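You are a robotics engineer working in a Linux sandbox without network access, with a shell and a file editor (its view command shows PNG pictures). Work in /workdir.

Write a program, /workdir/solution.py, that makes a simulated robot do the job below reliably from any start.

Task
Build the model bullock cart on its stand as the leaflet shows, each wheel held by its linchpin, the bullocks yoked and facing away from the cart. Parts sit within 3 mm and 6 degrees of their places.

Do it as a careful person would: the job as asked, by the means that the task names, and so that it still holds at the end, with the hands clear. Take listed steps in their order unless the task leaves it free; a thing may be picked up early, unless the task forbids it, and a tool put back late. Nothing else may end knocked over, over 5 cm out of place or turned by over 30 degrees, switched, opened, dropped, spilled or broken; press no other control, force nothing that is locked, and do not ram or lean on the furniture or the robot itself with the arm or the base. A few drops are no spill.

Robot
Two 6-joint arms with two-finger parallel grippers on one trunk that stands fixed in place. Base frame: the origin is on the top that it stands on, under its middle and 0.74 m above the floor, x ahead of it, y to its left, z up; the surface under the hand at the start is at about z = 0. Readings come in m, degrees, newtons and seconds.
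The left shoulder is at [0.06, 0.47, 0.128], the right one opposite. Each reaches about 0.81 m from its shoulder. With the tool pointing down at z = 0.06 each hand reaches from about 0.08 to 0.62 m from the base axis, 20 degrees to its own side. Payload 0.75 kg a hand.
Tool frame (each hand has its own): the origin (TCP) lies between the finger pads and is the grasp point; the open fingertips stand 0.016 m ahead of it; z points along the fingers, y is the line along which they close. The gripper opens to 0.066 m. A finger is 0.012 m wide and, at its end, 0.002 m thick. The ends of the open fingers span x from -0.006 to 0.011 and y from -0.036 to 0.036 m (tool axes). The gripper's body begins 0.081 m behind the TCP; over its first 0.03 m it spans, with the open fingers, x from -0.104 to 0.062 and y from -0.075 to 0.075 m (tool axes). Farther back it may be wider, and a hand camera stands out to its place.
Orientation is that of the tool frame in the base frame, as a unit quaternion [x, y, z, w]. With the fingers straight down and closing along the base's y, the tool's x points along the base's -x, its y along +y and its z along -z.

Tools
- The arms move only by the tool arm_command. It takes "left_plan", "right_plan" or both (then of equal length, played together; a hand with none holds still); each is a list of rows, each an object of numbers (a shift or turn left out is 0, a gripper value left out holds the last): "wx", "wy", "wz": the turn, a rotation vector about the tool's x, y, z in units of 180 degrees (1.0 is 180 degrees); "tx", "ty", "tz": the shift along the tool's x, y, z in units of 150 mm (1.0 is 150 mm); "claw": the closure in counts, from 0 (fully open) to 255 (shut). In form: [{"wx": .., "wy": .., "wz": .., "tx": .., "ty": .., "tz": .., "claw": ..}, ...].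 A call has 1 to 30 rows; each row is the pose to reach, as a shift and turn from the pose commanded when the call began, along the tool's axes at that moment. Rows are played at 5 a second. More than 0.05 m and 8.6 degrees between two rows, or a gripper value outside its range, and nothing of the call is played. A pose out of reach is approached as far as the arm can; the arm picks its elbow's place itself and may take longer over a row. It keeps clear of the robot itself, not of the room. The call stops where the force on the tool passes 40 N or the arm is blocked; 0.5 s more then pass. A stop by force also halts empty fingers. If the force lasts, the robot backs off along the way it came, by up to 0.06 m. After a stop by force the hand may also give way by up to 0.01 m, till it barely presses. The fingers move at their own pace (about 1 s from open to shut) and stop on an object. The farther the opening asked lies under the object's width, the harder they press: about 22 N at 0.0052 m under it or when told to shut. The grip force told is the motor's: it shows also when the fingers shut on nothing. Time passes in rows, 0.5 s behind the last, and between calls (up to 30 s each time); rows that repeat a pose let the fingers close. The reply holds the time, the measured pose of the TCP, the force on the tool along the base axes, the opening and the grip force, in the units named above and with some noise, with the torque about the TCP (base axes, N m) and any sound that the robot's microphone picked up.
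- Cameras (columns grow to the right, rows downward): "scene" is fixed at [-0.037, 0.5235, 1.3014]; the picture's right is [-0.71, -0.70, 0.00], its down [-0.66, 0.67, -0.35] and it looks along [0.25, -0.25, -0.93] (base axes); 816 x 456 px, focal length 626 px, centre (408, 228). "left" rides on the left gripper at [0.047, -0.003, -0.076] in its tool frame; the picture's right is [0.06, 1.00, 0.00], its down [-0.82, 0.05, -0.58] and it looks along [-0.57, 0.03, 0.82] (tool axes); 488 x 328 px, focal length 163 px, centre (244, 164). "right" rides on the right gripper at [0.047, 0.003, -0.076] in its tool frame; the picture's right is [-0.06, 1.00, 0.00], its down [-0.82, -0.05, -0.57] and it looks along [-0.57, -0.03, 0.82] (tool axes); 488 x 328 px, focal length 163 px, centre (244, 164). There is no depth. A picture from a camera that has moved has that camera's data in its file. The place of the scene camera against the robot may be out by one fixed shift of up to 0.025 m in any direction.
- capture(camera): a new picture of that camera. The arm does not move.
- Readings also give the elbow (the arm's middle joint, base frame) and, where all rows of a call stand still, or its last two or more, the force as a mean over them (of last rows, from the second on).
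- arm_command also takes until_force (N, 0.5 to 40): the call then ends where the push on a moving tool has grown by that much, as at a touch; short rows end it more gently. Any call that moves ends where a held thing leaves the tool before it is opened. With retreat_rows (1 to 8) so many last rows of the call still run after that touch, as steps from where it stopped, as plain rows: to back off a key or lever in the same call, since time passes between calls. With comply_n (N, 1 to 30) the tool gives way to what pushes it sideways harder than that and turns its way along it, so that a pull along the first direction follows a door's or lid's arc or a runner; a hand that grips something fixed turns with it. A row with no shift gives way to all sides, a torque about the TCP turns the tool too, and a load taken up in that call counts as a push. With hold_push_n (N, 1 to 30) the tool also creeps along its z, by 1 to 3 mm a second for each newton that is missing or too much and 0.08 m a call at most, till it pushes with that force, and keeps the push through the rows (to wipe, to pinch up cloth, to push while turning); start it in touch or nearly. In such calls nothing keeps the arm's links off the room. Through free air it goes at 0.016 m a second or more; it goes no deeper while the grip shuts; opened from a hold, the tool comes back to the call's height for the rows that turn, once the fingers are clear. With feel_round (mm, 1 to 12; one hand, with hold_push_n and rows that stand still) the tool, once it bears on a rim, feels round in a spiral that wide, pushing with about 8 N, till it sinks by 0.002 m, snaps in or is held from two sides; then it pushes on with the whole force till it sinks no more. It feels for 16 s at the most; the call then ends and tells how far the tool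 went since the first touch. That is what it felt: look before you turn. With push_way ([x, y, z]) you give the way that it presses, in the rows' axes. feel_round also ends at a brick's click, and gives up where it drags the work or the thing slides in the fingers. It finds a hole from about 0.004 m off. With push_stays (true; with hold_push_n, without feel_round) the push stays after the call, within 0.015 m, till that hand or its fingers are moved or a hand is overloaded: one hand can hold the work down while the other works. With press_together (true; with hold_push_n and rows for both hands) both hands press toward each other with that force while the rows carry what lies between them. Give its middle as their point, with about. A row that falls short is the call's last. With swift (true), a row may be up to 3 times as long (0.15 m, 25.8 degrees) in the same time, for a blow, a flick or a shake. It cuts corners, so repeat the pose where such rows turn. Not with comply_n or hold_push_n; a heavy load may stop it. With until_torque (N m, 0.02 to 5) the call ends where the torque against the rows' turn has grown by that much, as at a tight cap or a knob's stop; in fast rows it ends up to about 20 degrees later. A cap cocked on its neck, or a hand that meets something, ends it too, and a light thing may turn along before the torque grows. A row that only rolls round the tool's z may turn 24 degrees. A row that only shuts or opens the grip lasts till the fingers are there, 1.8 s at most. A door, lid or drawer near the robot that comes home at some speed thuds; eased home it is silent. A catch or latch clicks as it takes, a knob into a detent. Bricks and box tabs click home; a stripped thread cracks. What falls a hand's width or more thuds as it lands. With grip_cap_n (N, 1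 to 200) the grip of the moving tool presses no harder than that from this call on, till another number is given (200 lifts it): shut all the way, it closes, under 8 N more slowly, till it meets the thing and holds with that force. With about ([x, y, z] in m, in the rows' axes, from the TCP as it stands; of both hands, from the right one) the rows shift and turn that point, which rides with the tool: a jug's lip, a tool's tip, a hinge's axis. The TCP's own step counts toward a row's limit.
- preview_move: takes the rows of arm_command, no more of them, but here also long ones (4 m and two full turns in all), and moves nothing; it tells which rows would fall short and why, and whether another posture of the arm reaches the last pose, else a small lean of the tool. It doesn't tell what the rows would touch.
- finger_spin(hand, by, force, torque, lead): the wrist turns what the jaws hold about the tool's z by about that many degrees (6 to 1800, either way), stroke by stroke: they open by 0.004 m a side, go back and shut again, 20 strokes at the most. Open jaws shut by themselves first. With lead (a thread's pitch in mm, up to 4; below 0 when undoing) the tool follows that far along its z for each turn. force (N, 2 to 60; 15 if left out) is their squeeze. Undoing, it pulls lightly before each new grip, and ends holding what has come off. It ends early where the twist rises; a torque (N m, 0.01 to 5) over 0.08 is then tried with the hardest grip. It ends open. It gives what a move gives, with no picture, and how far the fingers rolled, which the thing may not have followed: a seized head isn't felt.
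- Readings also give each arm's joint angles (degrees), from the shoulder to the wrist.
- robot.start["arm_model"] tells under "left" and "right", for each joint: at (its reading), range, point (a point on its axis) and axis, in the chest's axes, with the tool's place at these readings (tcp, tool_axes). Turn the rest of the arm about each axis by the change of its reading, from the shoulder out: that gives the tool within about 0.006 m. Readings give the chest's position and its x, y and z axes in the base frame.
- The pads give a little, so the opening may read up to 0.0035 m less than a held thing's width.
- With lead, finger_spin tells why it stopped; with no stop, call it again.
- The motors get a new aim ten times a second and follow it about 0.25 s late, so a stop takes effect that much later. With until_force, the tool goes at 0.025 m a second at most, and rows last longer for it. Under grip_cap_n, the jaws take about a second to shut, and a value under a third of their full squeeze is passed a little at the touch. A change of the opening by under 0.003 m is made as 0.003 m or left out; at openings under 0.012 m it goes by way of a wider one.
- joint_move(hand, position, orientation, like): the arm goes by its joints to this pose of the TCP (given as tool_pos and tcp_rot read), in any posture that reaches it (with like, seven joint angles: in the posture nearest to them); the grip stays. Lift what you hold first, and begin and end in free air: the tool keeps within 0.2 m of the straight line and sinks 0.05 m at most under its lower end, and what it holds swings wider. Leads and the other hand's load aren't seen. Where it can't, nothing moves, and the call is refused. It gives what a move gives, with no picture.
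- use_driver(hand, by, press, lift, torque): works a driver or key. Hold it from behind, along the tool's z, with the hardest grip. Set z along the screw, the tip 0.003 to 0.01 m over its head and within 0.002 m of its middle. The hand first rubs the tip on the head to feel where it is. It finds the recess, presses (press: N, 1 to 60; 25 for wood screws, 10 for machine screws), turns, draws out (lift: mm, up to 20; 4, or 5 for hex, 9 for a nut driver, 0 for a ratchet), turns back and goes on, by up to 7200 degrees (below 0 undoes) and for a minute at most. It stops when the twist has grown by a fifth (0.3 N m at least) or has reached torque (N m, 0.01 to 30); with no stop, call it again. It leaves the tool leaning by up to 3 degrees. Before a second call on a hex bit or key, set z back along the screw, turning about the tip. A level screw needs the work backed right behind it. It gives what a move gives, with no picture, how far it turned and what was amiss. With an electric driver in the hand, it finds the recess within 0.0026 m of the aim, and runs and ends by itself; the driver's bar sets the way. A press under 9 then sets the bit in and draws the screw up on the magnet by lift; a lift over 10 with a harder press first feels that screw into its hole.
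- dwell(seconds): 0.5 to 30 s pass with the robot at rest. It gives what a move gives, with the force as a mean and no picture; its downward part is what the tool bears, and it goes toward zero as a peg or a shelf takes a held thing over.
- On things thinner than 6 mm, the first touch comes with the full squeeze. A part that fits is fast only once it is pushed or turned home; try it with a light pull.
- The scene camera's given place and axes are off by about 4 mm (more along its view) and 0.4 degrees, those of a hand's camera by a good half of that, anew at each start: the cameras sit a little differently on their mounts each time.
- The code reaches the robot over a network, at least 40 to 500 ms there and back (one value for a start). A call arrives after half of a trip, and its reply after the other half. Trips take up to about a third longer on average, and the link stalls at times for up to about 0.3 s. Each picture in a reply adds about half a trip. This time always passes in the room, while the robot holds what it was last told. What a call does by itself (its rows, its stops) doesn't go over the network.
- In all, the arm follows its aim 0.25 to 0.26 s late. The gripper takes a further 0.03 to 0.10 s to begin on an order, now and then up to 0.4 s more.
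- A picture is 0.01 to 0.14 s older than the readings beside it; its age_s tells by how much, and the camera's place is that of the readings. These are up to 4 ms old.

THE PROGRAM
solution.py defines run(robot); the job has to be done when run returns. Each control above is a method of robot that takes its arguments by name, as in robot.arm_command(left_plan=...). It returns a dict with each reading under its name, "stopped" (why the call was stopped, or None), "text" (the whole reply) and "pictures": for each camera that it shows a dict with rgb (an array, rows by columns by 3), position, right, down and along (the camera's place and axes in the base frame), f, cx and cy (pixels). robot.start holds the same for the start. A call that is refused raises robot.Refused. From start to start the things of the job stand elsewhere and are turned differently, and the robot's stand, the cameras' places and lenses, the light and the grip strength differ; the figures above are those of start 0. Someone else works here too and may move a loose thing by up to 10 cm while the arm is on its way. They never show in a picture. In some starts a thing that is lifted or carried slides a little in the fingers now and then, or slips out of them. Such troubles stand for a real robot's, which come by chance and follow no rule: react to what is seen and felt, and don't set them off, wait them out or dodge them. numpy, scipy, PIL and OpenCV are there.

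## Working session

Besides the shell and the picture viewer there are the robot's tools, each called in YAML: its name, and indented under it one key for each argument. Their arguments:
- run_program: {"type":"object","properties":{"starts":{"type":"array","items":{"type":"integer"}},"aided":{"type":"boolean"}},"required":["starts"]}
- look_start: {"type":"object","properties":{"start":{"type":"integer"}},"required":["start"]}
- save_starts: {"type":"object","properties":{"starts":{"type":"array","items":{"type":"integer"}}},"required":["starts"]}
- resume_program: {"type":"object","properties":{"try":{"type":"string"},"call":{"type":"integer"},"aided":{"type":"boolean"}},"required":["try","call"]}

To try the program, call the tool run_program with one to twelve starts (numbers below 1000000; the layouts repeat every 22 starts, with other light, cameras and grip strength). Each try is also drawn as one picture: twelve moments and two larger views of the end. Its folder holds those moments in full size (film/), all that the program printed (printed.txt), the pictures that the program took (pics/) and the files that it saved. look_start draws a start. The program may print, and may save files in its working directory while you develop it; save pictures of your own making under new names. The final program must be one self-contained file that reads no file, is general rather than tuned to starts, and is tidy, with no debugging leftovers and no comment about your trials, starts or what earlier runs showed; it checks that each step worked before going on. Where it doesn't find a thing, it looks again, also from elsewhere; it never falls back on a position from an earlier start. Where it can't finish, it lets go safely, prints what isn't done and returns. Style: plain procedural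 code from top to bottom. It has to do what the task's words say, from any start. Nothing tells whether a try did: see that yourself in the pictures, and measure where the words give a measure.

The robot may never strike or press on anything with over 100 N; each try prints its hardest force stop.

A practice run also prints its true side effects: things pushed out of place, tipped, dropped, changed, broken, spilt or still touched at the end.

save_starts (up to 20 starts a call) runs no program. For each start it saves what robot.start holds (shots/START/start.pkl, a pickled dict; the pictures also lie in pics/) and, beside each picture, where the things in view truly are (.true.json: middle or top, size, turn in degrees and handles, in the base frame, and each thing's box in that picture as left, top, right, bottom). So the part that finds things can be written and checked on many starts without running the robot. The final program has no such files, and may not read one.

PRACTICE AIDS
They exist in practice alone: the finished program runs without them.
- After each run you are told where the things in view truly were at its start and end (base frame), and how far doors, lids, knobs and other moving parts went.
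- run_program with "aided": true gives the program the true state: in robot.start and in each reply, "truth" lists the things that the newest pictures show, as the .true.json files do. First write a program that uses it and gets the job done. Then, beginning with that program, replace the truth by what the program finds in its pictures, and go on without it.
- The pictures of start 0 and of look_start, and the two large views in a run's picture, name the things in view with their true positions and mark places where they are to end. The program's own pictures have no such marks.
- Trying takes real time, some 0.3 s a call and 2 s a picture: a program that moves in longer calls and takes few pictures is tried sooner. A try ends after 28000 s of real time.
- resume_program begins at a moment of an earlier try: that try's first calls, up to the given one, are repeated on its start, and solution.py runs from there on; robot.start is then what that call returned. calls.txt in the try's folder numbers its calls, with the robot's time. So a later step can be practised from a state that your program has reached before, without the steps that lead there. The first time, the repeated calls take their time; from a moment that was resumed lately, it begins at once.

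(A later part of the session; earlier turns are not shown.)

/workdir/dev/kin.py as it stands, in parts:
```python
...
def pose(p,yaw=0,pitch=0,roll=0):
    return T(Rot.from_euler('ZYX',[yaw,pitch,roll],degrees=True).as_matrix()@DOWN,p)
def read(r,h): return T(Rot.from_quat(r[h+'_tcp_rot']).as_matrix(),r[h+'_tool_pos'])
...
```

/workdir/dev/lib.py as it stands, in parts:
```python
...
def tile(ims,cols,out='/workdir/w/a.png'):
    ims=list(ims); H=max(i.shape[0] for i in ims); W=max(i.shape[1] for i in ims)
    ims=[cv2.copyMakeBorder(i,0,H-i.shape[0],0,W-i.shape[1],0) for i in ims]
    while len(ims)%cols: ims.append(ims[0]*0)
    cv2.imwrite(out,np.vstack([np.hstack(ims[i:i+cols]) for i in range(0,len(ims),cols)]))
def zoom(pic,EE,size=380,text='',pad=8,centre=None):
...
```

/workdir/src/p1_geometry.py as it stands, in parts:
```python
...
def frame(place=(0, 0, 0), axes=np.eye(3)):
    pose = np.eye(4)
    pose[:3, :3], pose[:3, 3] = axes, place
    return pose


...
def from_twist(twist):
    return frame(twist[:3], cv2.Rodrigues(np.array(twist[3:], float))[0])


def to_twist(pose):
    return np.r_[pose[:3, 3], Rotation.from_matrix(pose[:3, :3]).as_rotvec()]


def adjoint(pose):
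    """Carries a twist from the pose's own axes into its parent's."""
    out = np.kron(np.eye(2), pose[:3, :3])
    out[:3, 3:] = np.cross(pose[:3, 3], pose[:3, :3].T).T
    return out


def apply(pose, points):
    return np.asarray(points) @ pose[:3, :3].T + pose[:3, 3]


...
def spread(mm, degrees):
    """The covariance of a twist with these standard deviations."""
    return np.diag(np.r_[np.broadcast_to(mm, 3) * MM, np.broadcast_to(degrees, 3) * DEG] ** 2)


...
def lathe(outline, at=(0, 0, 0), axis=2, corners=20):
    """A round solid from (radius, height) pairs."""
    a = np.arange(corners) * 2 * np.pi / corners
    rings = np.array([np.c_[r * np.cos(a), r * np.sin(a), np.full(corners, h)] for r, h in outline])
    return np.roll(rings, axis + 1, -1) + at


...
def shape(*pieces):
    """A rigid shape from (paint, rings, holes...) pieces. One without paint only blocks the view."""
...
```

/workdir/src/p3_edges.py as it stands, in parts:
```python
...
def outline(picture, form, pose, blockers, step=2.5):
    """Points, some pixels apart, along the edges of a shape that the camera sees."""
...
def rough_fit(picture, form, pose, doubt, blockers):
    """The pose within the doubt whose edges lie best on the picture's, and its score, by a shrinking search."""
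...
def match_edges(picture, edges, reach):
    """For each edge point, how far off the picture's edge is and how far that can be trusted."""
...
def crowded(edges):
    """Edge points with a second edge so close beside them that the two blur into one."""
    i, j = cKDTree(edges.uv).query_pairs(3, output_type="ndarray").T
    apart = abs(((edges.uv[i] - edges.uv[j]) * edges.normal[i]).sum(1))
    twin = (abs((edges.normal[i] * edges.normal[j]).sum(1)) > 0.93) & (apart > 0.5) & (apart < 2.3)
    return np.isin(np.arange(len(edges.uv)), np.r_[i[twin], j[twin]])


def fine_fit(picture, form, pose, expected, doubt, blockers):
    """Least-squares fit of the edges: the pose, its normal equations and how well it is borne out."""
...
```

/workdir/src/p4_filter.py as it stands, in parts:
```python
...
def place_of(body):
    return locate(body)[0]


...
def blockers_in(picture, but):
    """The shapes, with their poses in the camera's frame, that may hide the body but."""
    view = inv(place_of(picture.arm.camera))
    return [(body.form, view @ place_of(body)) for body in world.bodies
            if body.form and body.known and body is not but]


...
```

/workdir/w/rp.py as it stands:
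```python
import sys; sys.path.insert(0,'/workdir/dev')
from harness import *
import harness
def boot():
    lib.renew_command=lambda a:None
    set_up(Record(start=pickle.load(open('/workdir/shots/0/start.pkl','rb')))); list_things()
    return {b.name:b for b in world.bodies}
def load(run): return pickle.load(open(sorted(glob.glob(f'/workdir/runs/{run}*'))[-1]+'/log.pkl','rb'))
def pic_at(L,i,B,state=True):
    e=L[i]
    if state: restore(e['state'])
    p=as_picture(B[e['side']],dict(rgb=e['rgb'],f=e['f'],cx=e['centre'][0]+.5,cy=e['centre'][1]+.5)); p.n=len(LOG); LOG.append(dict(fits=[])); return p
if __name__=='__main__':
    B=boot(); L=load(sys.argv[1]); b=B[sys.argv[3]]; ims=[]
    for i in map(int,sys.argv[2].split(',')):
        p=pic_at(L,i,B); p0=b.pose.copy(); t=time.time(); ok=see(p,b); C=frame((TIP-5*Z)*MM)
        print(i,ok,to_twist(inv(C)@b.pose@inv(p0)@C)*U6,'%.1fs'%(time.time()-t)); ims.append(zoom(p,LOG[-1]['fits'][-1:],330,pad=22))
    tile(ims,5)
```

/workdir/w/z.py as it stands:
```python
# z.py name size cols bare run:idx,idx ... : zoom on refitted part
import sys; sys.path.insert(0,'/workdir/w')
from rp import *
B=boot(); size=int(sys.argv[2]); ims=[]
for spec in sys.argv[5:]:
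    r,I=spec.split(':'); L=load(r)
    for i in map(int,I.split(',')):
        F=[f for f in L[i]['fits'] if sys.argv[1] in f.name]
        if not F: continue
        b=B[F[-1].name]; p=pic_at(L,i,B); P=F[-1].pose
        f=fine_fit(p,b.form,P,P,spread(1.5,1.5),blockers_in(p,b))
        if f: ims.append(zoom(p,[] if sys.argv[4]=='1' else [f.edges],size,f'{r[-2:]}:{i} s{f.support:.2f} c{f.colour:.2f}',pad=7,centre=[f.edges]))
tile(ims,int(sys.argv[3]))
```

View /workdir/w/a.png

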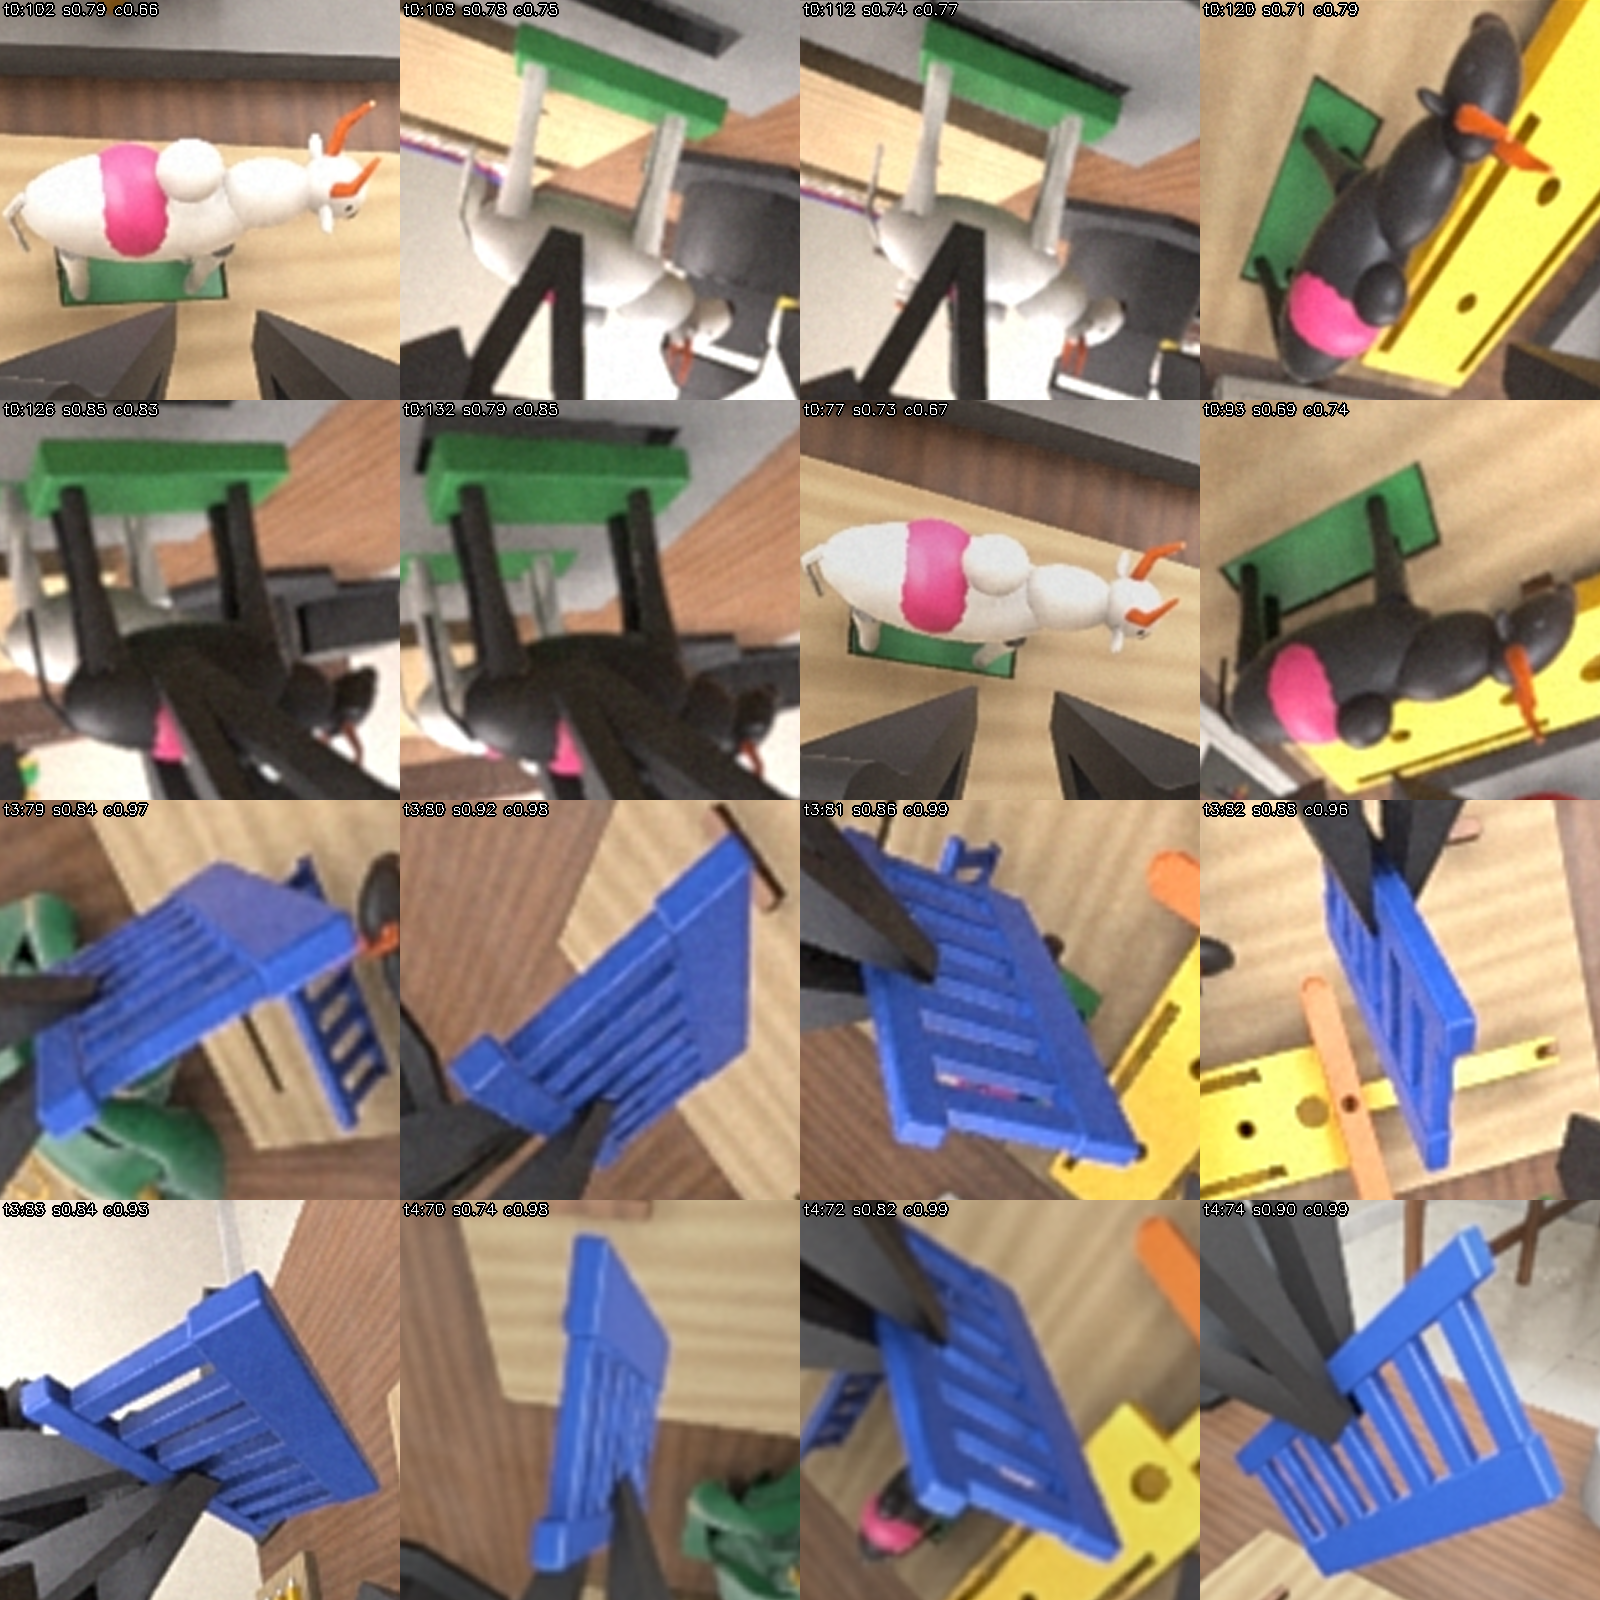

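```bash
cd /workdir; cat > dev/ba3.py <<'E'
import sys; sys.path.insert(0,'/workdir/w')
from rp import *
def bull(p,coat='white'):
    P=Record(**p); out=[("green",box(-P.bl,P.bl,-P.bw,P.bw,0,P.bh)),
      ("pink",egg((P.kx,0,P.kz),(P.ka,P.kb,P.kc))),(coat,egg((P.ox,0,P.oz),(P.oa,P.ob,P.oc))),(coat,egg((P.ux,0,P.uz),(P.ua,P.ub,P.uc))),
      (coat,egg((P.nx,0,P.nz),(P.na,P.nb,P.nc),P.np)),(coat,egg((P.hx,0,P.hz),(P.ha,P.hb,P.hc),P.hp)),
      (coat,rod((P.t0x,0,P.t0z),(P.t1x,0,P.t1z),P.tr,P.tr)),(coat,rod((P.t1x,0,P.t1z),(P.t2x,0,P.t2z),P.tr,P.tr))]
    for s in SIDES:
        out+=[(coat,rod((x,P.ly*s,P.bh),(x,P.ly2*s,P.lz),P.lr0,P.lr1)) for x in(P.lx0,P.lx1)]
        out+=[(coat,egg((P.ex,P.ey*s,P.ez),(P.ea,P.eb,P.ec))),("orange",rod((P.r0x,P.r0y*s,68),(P.r1x,P.r1y*s,P.r1z),P.rr0,P.rr1)),("orange",rod((P.r1x,P.r1y*s,P.r1z),(P.r2x,P.r2y*s,P.r2z),P.rr1,P.rr2))]
    return shape(*out)
def rail(p,_=0):
    P=Record(**p); return shape(("blue",box(-P.tl,P.tl,-P.tw,P.tw,P.t0,P.t1)),("blue",box(-P.fl,P.fl,-P.fw,P.fw,0,P.f1)),*[("blue",box(x-P.ba,x+P.ba,-P.bb,P.bb,P.f1,P.t0)) for x in np.linspace(-P.bx,P.bx,7)])
def pin(p,_=0):
    P=Record(**p); return shape(("brass",lathe([(P.r0,0),(P.r1,P.z1),(P.r1,P.z2)])),("brass",lathe([(P.r2,P.z2),(P.r2,P.z3)])),("brass",lathe([(P.r2+.1,P.z3),(P.r3,P.z4),(P.r3,P.z5),(P.r4,P.z6)])))
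def doll(p,_=0):
    P=Record(**p); return shape(("green",lathe([(P.r0,0),(P.r1,P.z1),(P.r2,P.z2),(P.r3,P.z3)])),("skin",egg((0,0,P.hz),(P.ha,P.hb,P.hb),90)),("green",egg((0,0,P.cz),(P.ca,P.cb,P.cb),90)))
def yoke(p,_=0):
    P=Record(**p); return shape(("orange",box(-P.w,P.w,-P.l,P.l,0,P.h),lathe([(P.r,0),(P.r,P.h)])),*[("orange",egg((0,P.ey*s,P.h/2),(P.ea,P.eb,P.ec))) for s in SIDES])
def wheel(p,_=0):
    P=Record(**p); return shape(("red",lathe([(P.R,-P.w),(P.R,P.w)],corners=48),lathe([(P.r,-P.w),(P.r,P.w)],corners=48)),("",lathe([(32,-1.5),(32,1.5)])),("red",lathe([(P.hr,-P.hw),(P.hr,P.hw)]),lathe([(P.br,-P.hw),(P.br,P.hw)])))
def bed(p,_=0):
    P=Record(**p); return shape(("yellow",box(P.x0,0,-P.w,P.w,0,P.h),*[box(P.s0,P.s1,P.sa*s,P.sb*s,4,P.h) for s in SIDES],*[lathe([(P.pr,0),(P.pr,P.h)],(x,0,0)) for x in(P.p0,P.p1)],lathe([(P.dr,4),(P.dr,P.h)],(P.dx,0,0))),("yellow",box(-1,P.x1,-P.pw,P.pw,P.pz,P.ph)),("brown",lathe([(P.gr,P.ph),(P.gr,P.gh-2),(P.gr-1,P.gh)],(P.gx,0,0))))
M={'bullock':(bull,dict(bl=30,bw=11,bh=8,kx=-7.7,kz=52.3,ka=14.4,kb=12.8,kc=16,ox=-3.8,oz=52.3,oa=32.2,ob=12.7,oc=16.3,ux=4.2,uz=69.6,ua=7.9,ub=5.9,uc=8,nx=24.4,nz=59.8,na=15,nb=7.6,nc=11.7,np=-20,hx=45.1,hz=64.5,ha=11.8,hb=7.2,hc=7.8,hp=34,
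  t0x=-34,t0z=56,t1x=-37.5,t1z=46,t2x=-37,t2z=27,tr=1,ly=6,ly2=6,lz=44,lr0=2.7,lr1=4.2,lx0=-24,lx1=17.2,ex=40,ey=9.6,ez=66.4,ea=1.6,eb=3.6,ec=2.5,r0x=41,r0y=4,r1x=41.4,r1y=8,r1z=78,r2x=41.5,r2y=7,r2z=85,rr0=2.2,rr1=1.6,rr2=1)),
 'rail':(rail,dict(tl=46,tw=2.5,t0=37,t1=43,fl=42,fw=2.5,f1=13,ba=2.5,bb=2,bx=38.2)),
 'pin':(pin,dict(r0=.5,r1=1.2,z1=2.5,z2=12.5,r2=2.8,z3=19.8,r3=5.9,z4=22.8,z5=34,r4=2.7,z6=37)),
 'doll':(doll,dict(r0=5,r1=7,z1=1.7,r2=7,z2=24,r3=5.6,z3=30.8,hz=34.4,ha=6.7,hb=6.7,cz=37.2,ca=4.2,cb=6.6)),
 'yoke':(yoke,dict(w=6.5,l=50,h=10,r=3.9,ey=50.5,ea=5.5,eb=5.5,ec=5.5)),
 'wheel':(wheel,dict(R=40,w=4,r=33,hr=10.4,hw=10,br=5.4)),
 'bed':(bed,dict(x0=-125,w=28,h=12,s0=-117.5,s1=-32.5,sa=19,sb=25,pr=4.3,p0=-88,p1=-45,dr=7.5,dx=-14,x1=106,pw=6,pz=0.01,ph=12,gr=3.3,gh=26,gx=97.2))}
kind=sys.argv[1]; make,par=M[kind]; par={k:float(v) for k,v in par.items()}; par0=dict(par)
try: par.update(pickle.load(open(f'/workdir/w/par_{kind}.pkl','rb')))
except Exception: pass
B=boot(); O=[]; G=[]
for r in sys.argv[2].split(','):
    L=load(r); last={}
    for i,e in enumerate(L):
        for f in e['fits']:
            if kind not in f.name or not f.ok or norm(f.pose[:3,3])>.22: continue
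            b=B[f.name]; p=pic_at(L,i,B); C=inv(place_of(p.arm.camera))@(place_of(b.parent) if b.parent else frame()); g=inv(C)@f.pose; key=(b.parent and b.parent.name)
            if b.name not in last or last[b.name][0]!=key or norm(apply(g,b.form.middle)-apply(G[last[b.name][1]],b.form.middle))>.002 : last[b.name]=(key,len(G),[]); G.append(g)
            if any(norm(C[:3,3]-c[:3,3])<.01 and abs(C-c).max()<.05 for c in last[b.name][2]): continue
            last[b.name][2].append(C); p.light=None
            O.append(Record(p=p,C=C,g=last[b.name][1],pose=f.pose,bl=blockers_in(p,b),coat=b.name.split()[0],tag=f'{r[-2:]}:{i}')); p.rgb=e['rgb']
    del L
K=list(par); n=len(K); print(len(O),'pictures',len(G),'groups')
for it,reach in enumerate([3,2.5,2,2,1.5,1.5,1.5]):
    F0=make(par); D=[]
    for k in K: F=make({**par,k:par[k]+.02}); D.append(((F.starts-F0.starts)/.02,(F.ends-F0.ends)/.02))
    DS,DE=np.array([d[0] for d in D]),np.array([d[1] for d in D]); N=n+6*len(G)+7*len(O); A=np.zeros((N,N)); v=np.zeros(N); S=[]
    w=np.array([1/(8 if k in('np','hp') else 1.5)**2 for k in K]); A[range(n),range(n)]+=w; v[:n]-=w*np.array([par[k]-par0[k] for k in K])
    for j,o in enumerate(O):
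        p=Record(**vars(o.p)); p.rgb=o.p.rgb.astype(np.float32); p.light=(p.rgb/255)**2.2; p.paints={}
        E=outline(p,F0,o.pose,o.bl,1.2); a=n+6*len(G)+7*j; g=n+6*o.g; A[a+6,a+6]+=1/.12**2
        if len(E.uv)>10:
            err,tr=match_edges(p,E,reach); P=apply(inv(o.pose),E.points); d=(F0.ends-F0.starts)[E.edge]; t=(((P-F0.starts[E.edge])*d).sum(1)/(d*d).sum(1))[:,None]
            J=np.c_[((DS[:,E.edge]*(1-t)+DE[:,E.edge]*t)*E.slope[:,:3]).sum(2).T,E.slope,E.rim]; W=tr*np.where(crowded(E),.1,1)*np.where(E.rim|(F0.kind[E.edge]==HOLE),1,.3)/(1+(err/(reach/2.5))**2)**2
            I=np.r_[:n,a:a+7]; A[np.ix_(I,I)]+=J.T*W@J; v[I]+=J.T*W@err; E.good=(tr>.25)&(abs(err)<.8); S.append(E.good[E.rim].mean()); o.E=E; o.s=S[-1]
        off=to_twist(inv(o.C@G[o.g])@o.pose); c=adjoint(inv(o.pose)); Wp=inv(c@spread(.6,.3)@c.T); Wp=Wp/(1+off@Wp@off/12)
        J=np.c_[np.eye(6),-np.eye(6)]; I=np.r_[a:a+6,g:g+6]; A[np.ix_(I,I)]+=J.T@Wp@J; v[I]-=J.T@Wp@off
    A[range(N),range(N)]+=1e-6; Cv=inv(A); x=Cv@v
    for i,k in enumerate(K): par[k]+=x[i]*1.3
    for j,o in enumerate(O): o.pose=o.pose@from_twist(x[n+6*len(G)+7*j:][:6])
    G=[g@from_twist(x[n+6*j:n+6*j+6]) for j,g in enumerate(G)]; print('%.3f'%np.mean(S),end=' ')
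print(); print(' '.join(f'{k}={par[k]:.1f}'+(f'±{Cv[i,i]**.5:.1f}' if Cv[i,i]>.1 else '') for i,k in enumerate(K))); print(np.ptp(F0.corners,axis=0)*1e3)
pickle.dump(par,open(f'/workdir/w/par_{kind}.pkl','wb'))
O=sorted([o for o in O if hasattr(o,'E')],key=lambda o:-len(o.E.uv)); tile([zoom(o.p,[o.E],400,f'{o.tag} {o.s:.2f}') for o in O[:int(sys.argv[3])*2:2]],4,f'/workdir/w/ba_{kind}.png')
E
R=017_start0,018_start0,019_start3,019_start4,019_start5; (python3 dev/ba3.py bullock $R 12; python3 dev/ba3.py bullock $R 12) > w/o1.txt 2>&1 & for k in rail yoke doll; do python3 dev/ba3.py $k $R,019_start6,019_start7 4; done; wait; cat w/o1.txt
```

```text
79 pictures 33 groups
0.817 0.865 0.880 0.883 0.893 0.892 0.890 
tl=46.2 tw=2.3 t0=35.9 t1=42.5 fl=42.0 fw=2.3 f1=12.0 ba=2.8 bb=1.8 bx=38.4
[92.38  4.72 42.51]
30 pictures 8 groups
0.935 0.945 0.950 0.951 0.954 0.953 0.952 
w=6.5 l=49.9 h=9.9 r=4.0 ey=51.3 ea=5.5 eb=5.0 ec=5.1
[ 13.1  112.41   9.93]
34 pictures 12 groups
0.814 0.816 0.830 0.827 0.831 0.830 0.832 
r0=5.6 r1=6.8 z1=1.5 r2=7.1 z2=23.1±0.6 r3=5.2 z3=30.4 hz=35.4 ha=7.4 hb=6.9 cz=37.2 ca=3.0±0.8 cb=6.7
[14.23 14.23 42.67]
87 pictures 26 groups
0.703 0.764 0.805 0.823 0.841 0.847 0.848 
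bl=29.7 bw=11.1 bh=7.1 kx=-9.2 kz=53.3 ka=14.2 kb=13.5 kc=14.3 ox=-4.0 oz=51.8 oa=32.2 ob=12.6 oc=16.3 ux=4.1 uz=69.0 ua=8.0 ub=6.0 uc=7.9 nx=25.8 nz=59.9 na=15.2 nb=7.6 nc=11.2 np=-2.9±0.7 hx=45.1 hz=64.1 ha=11.8 hb=7.3 hc=7.9 hp=34.4±0.4 t0x=-33.0±0.4 t0z=55.5±0.6 t1x=-38.6 t1z=45.2 t2x=-37.8 t2z=26.8 tr=1.1 ly=6.0 ly2=6.2 lz=44.5 lr0=2.8 lr1=4.2 lx0=-23.9 lx1=17.4 ex=40.1 ey=9.6 ez=65.9 ea=1.5 eb=3.9 ec=2.0 r0x=41.2 r0y=3.0 r1x=41.1 r1y=8.0 r1z=76.6 r2x=41.9 r2y=6.4 r2z=84.9 rr0=2.1 rr1=1.7 rr2=0.8
[95.27 26.87 84.99]
87 pictures 26 groups
0.767 0.821 0.840 0.845 0.856 0.859 0.861 
bl=29.7 bw=11.0 bh=7.1 kx=-8.8 kz=54.3 ka=12.9 kb=13.4 kc=15.0 ox=-4.0 oz=51.8 oa=32.2 ob=12.6 oc=16.3 ux=3.9 uz=68.9 ua=8.0 ub=6.1 uc=8.1 nx=25.9 nz=60.0 na=15.0 nb=7.6 nc=11.2 np=-0.7±0.7 hx=45.0 hz=64.1 ha=12.0 hb=7.3 hc=7.9 hp=34.7±0.4 t0x=-33.1±0.7 t0z=55.5±1.3 t1x=-38.7 t1z=44.6 t2x=-37.8 t2z=26.8 tr=1.1 ly=6.0 ly2=6.3 lz=45.6 lr0=2.8 lr1=4.3 lx0=-23.9 lx1=17.3 ex=40.0 ey=9.6 ez=65.9 ea=1.5 eb=4.0 ec=2.0 r0x=41.1 r0y=2.9 r1x=41.0 r1y=8.0 r1z=76.6 r2x=41.9 r2y=6.2 r2z=85.3 rr0=2.1 rr1=1.7 rr2=0.7
[95.47 26.88 85.36]
```

```bash
cd /workdir; R=017_start0,018_start0,018_start1,019_start3,019_start4,019_start5; python3 dev/ba3.py wheel $R 4 > w/o1.txt 2>&1 & for k in pin bed; do python3 dev/ba3.py $k $R,019_start6,019_start7 4; done; wait; cat w/o1.txt; python3 - <<'E'
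import cv2,numpy as np
cv2.imwrite('/workdir/w/a.png',np.vstack([cv2.imread(f'/workdir/w/ba_{k}.png') for k in('yoke','doll','pin','bed')]))
E
```

```text
72 pictures 34 groups
0.805 0.828 0.823 0.825 0.830 0.830 0.833 
r0=0.5 r1=1.1 z1=2.1±0.6 z2=12.8 r2=2.7 z3=20.0 r3=6.0 z4=23.1 z5=34.2 r4=3.1 z6=37.2
[11.92 11.92 37.16]
82 pictures 45 groups
0.873 0.897 0.902 0.904 0.906 0.904 0.903 
x0=-125.2 w=28.0 h=12.1 s0=-117.9 s1=-32.4 sa=18.9 sb=25.2 pr=4.7 p0=-88.1 p1=-45.0 dr=7.7 dx=-14.0 x1=106.5 pw=5.9 pz=0.4 ph=11.8 gr=3.5 gh=26.2 gx=97.8
[231.74  55.93  26.17]
85 pictures 28 groups
0.906 0.917 0.923 0.921 0.926 0.924 0.924 
R=40.0 w=4.0 r=33.0 hr=10.4 hw=10.0 br=5.3
[80.06 80.06 20.05]
```

View /workdir/w/a.png

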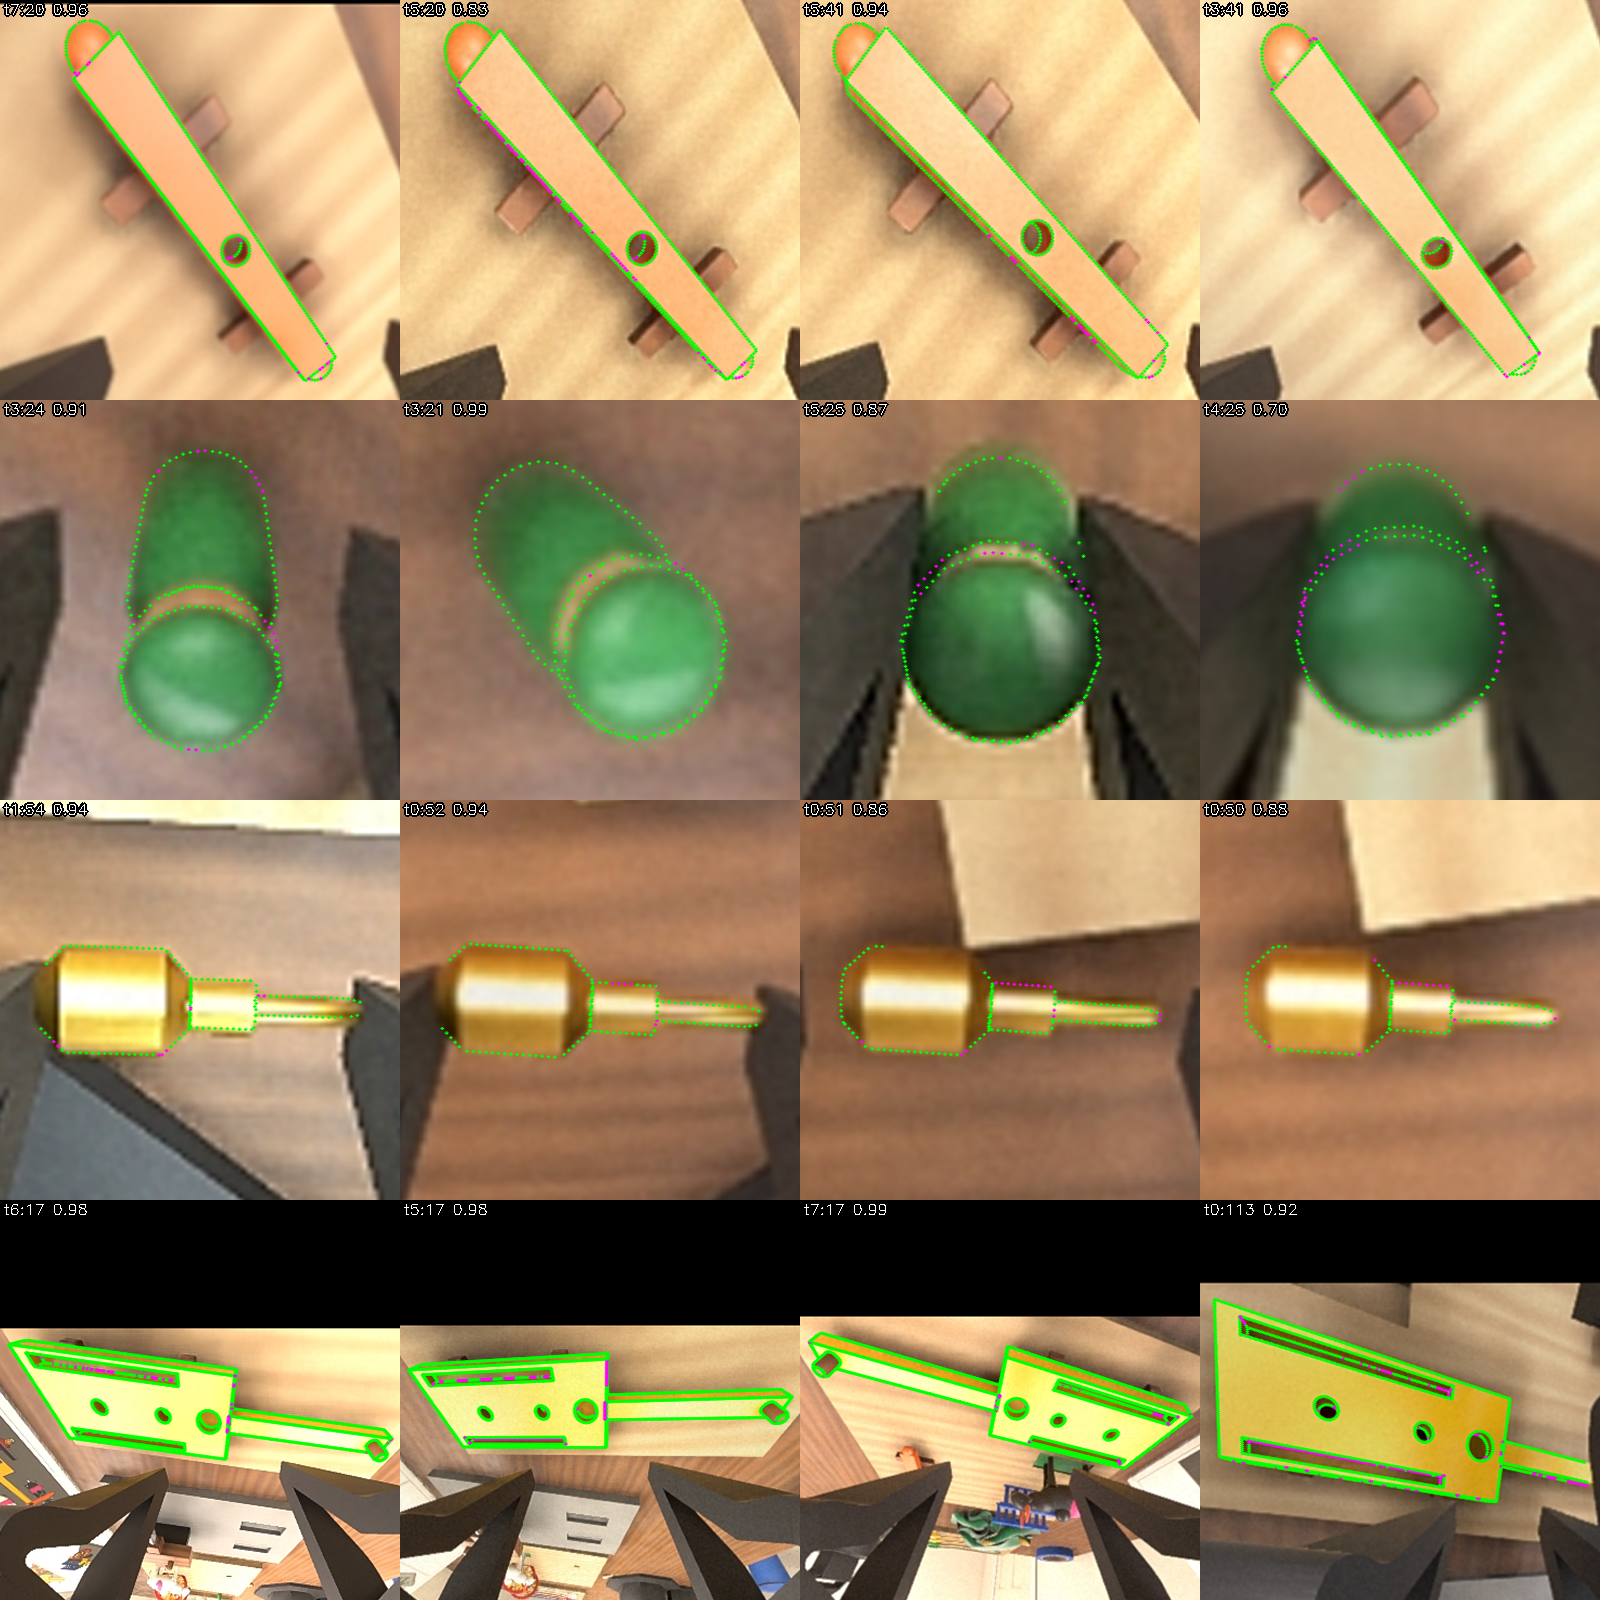

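```bash
cd /workdir; python3 w/z.py doll 266 6 1 019_start3:27,28,29,30 019_start5:28,30;  python3 - <<'E'
import cv2,numpy as np
a=cv2.imread('/workdir/w/a.png'); a=cv2.copyMakeBorder(a,0,0,0,1600-a.shape[1],0)
cv2.imwrite('/workdir/w/a.png',np.vstack([cv2.imread('/workdir/w/ba_bullock.png')[:800],cv2.imread('/workdir/w/ba_rail.png'),a]))
E
```

```text
(no output)
```

View /workdir/w/a.png

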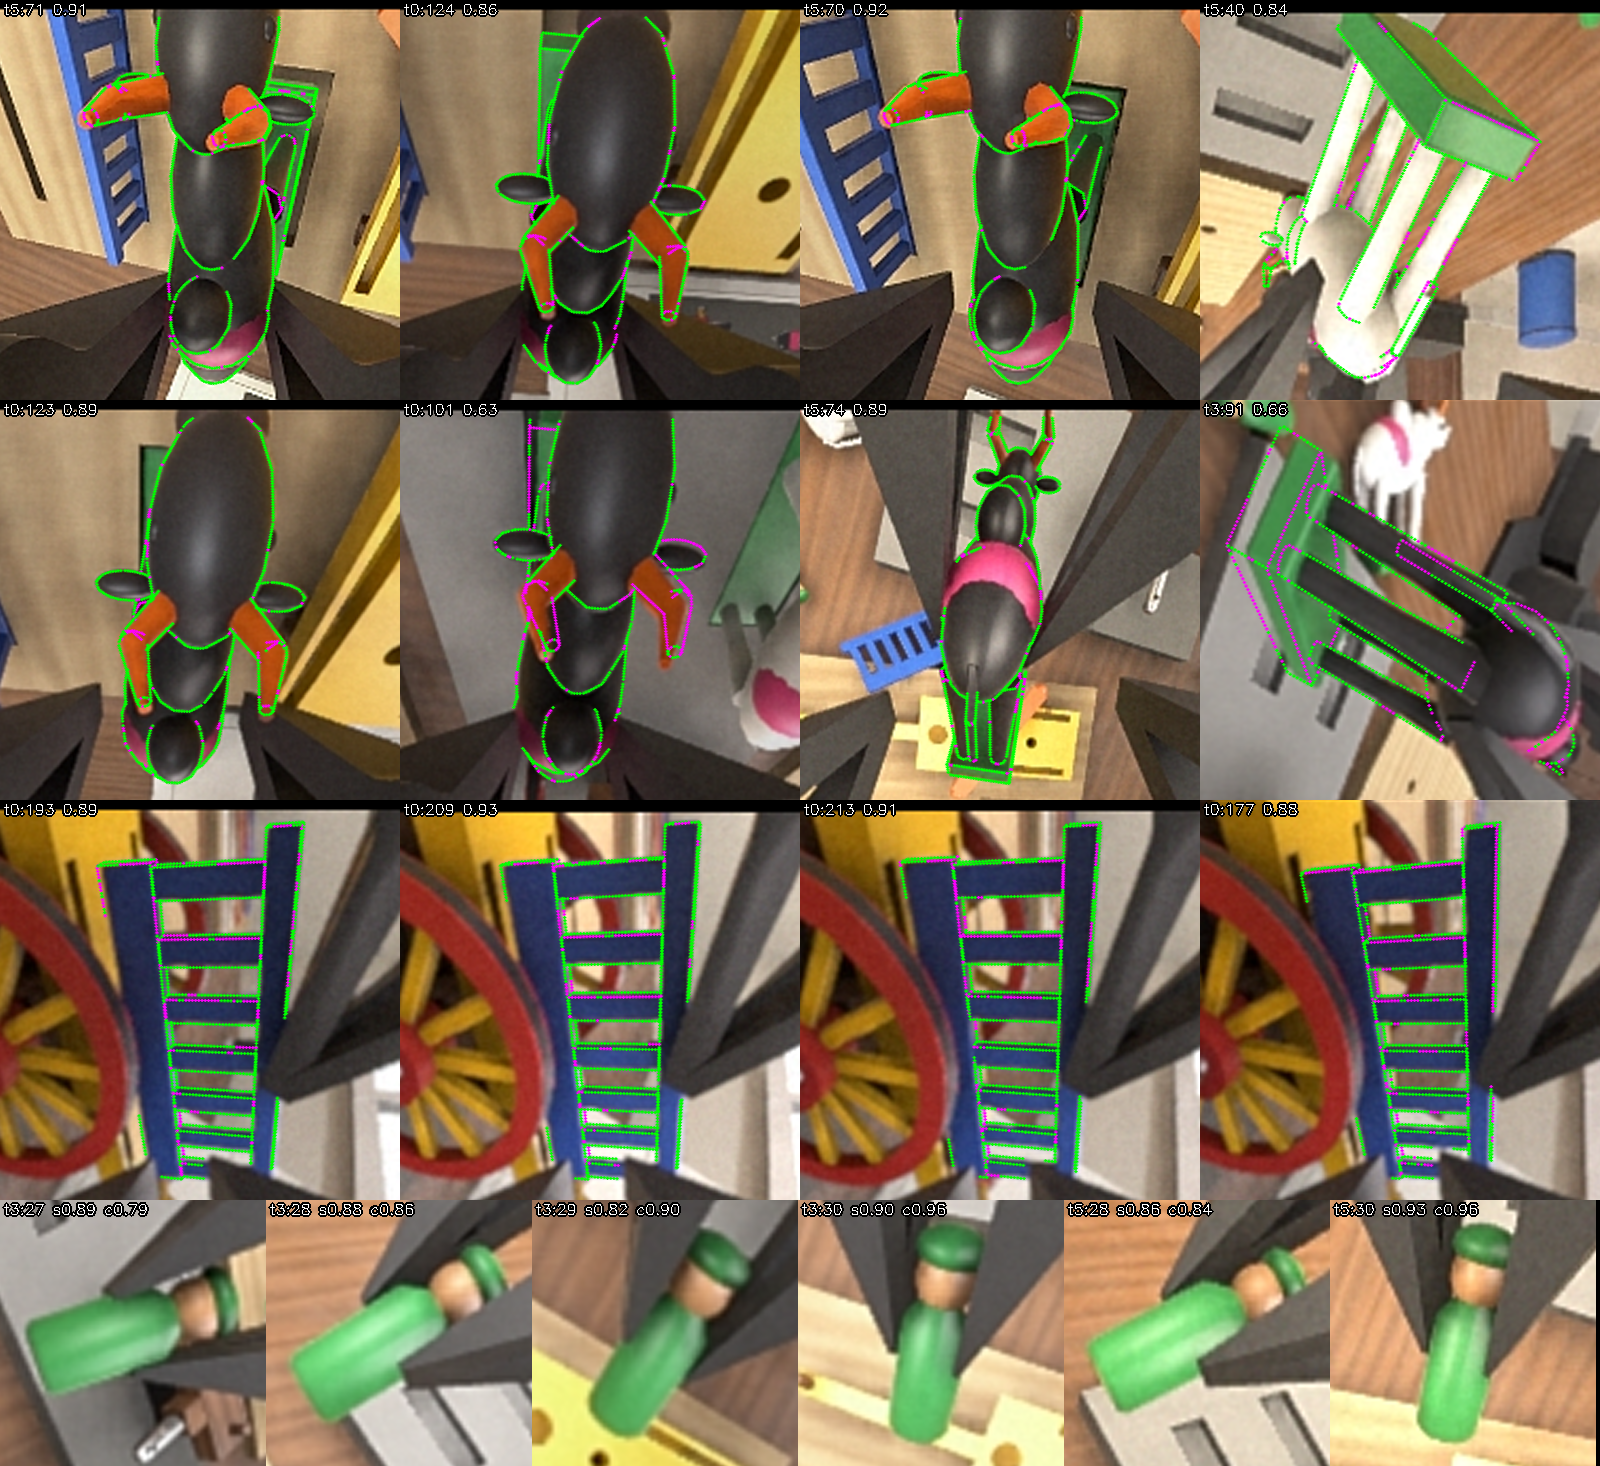

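```bash
cd /workdir; python3 - <<'E'
s=open('dev/ba3.py').read()
s=s.replace("dict(r0=5,r1=7,z1=1.7,r2=7,z2=24,r3=5.6,z3=30.8,hz=34.4,ha=6.7,hb=6.7,cz=37.2,ca=4.2,cb=6.6)","dict(r0=6,r1=7,z1=1,r2=7,z2=21,r3=6.2,z3=25.5,r4=3.8,z4=29,hz=33.5,ha=5.7,hb=5.7,cz=38,ca=3.2,cb=6.8)").replace("(P.r3,P.z3)])),(\"skin\"","(P.r3,P.z3),(P.r4,P.z4)])),(\"skin\"")
s=s.replace("        E=outline(p,F0,o.pose,o.bl,1.2);","""        if it==0:
            c=adjoint(frame(F0.middle)); Dd=c@spread(2,2)@c.T; FF=[f for f in[fine_fit(p,F0,q,q,Dd,o.bl) for q in(o.pose,rough_fit(p,F0,o.pose,Dd,o.bl)[0])] if f]
            if FF: o.pose=max(FF,key=lambda f:f.support).pose
        E=outline(p,F0,o.pose,o.bl,1.2);""")
s=s.replace("A=np.zeros((N,N))","A=np.zeros((N,N))").replace("tile([zoom(o.p,[o.E],400,f'{o.tag} {o.s:.2f}') for o in O[:int(sys.argv[3])*2:2]]","O=[o for o in O if o.p.arm.held is None or 1]; O=sorted(O[:40],key=lambda o:o.s); tile([zoom(o.p,[o.E],400,f'{o.tag} {o.s:.2f}') for o in O[:int(sys.argv[3])]]")
open('dev/ba3.py','w').write(s)
E
rm w/par_doll.pkl; R=017_start0,018_start0,019_start3,019_start4,019_start5; (python3 dev/ba3.py bullock $R 8; python3 dev/ba3.py bullock $R 8) > w/o1.txt 2>&1 & for k in doll rail rail; do python3 dev/ba3.py $k $R,019_start6,019_start7 4; done; wait; tail -3 w/o1.txt;  python3 - <<'E'
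import cv2,numpy as np
cv2.imwrite('/workdir/w/a.png',np.vstack([cv2.imread(f'/workdir/w/ba_{k}.png') for k in('bullock','doll')]))
E
```

```text
34 pictures 12 groups
0.857 0.893 0.895 0.897 0.891 0.890 0.890 
r0=5.7 r1=6.8 z1=1.5 r2=7.1 z2=21.9±0.9 r3=6.9 z3=24.4±0.5 r4=3.8 z4=28.2 hz=32.5 ha=5.5±0.4 hb=6.0 cz=37.4 ca=3.6 cb=6.7
[14.29 14.29 40.89]
79 pictures 33 groups
0.878 0.892 0.896 0.895 0.899 0.897 0.895 
tl=46.2 tw=2.3 t0=35.8 t1=42.5 fl=42.0 fw=2.3 f1=11.9 ba=2.9 bb=1.8 bx=38.4
[92.4   4.66 42.44]
79 pictures 33 groups
0.872 0.886 0.892 0.890 0.895 0.894 0.891 
tl=46.2 tw=2.3 t0=35.8 t1=42.5 fl=42.0 fw=2.3 f1=11.9 ba=2.9 bb=1.7 bx=38.4
[92.4   4.65 42.46]
0.863 0.876 0.884 0.882 0.888 0.886 0.886 
bl=29.7 bw=11.0 bh=7.2 kx=-8.2 kz=55.2 ka=13.1 kb=13.3 kc=14.3 ox=-3.9 oz=51.7 oa=32.2 ob=12.6 oc=16.3 ux=4.1 uz=68.8 ua=8.0 ub=6.1 uc=8.1 nx=26.0 nz=59.9 na=14.9 nb=7.6 nc=11.2 np=-0.6±0.7 hx=45.1 hz=63.9 ha=11.9 hb=7.2 hc=7.9 hp=34.8±0.4 t0x=-33.0±0.7 t0z=55.5±1.3 t1x=-38.7 t1z=44.7 t2x=-37.8 t2z=27.2 tr=1.1 ly=5.9 ly2=6.5 lz=45.9 lr0=2.8 lr1=4.4 lx0=-23.9 lx1=17.4 ex=40.1 ey=9.6 ez=65.8 ea=1.5 eb=3.9 ec=2.0 r0x=41.2 r0y=3.0 r1x=41.1 r1y=8.0 r1z=76.6 r2x=42.1 r2y=6.0 r2z=85.9 rr0=2.1 rr1=1.6 rr2=0.6
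[95.51 26.86 86.04]
```

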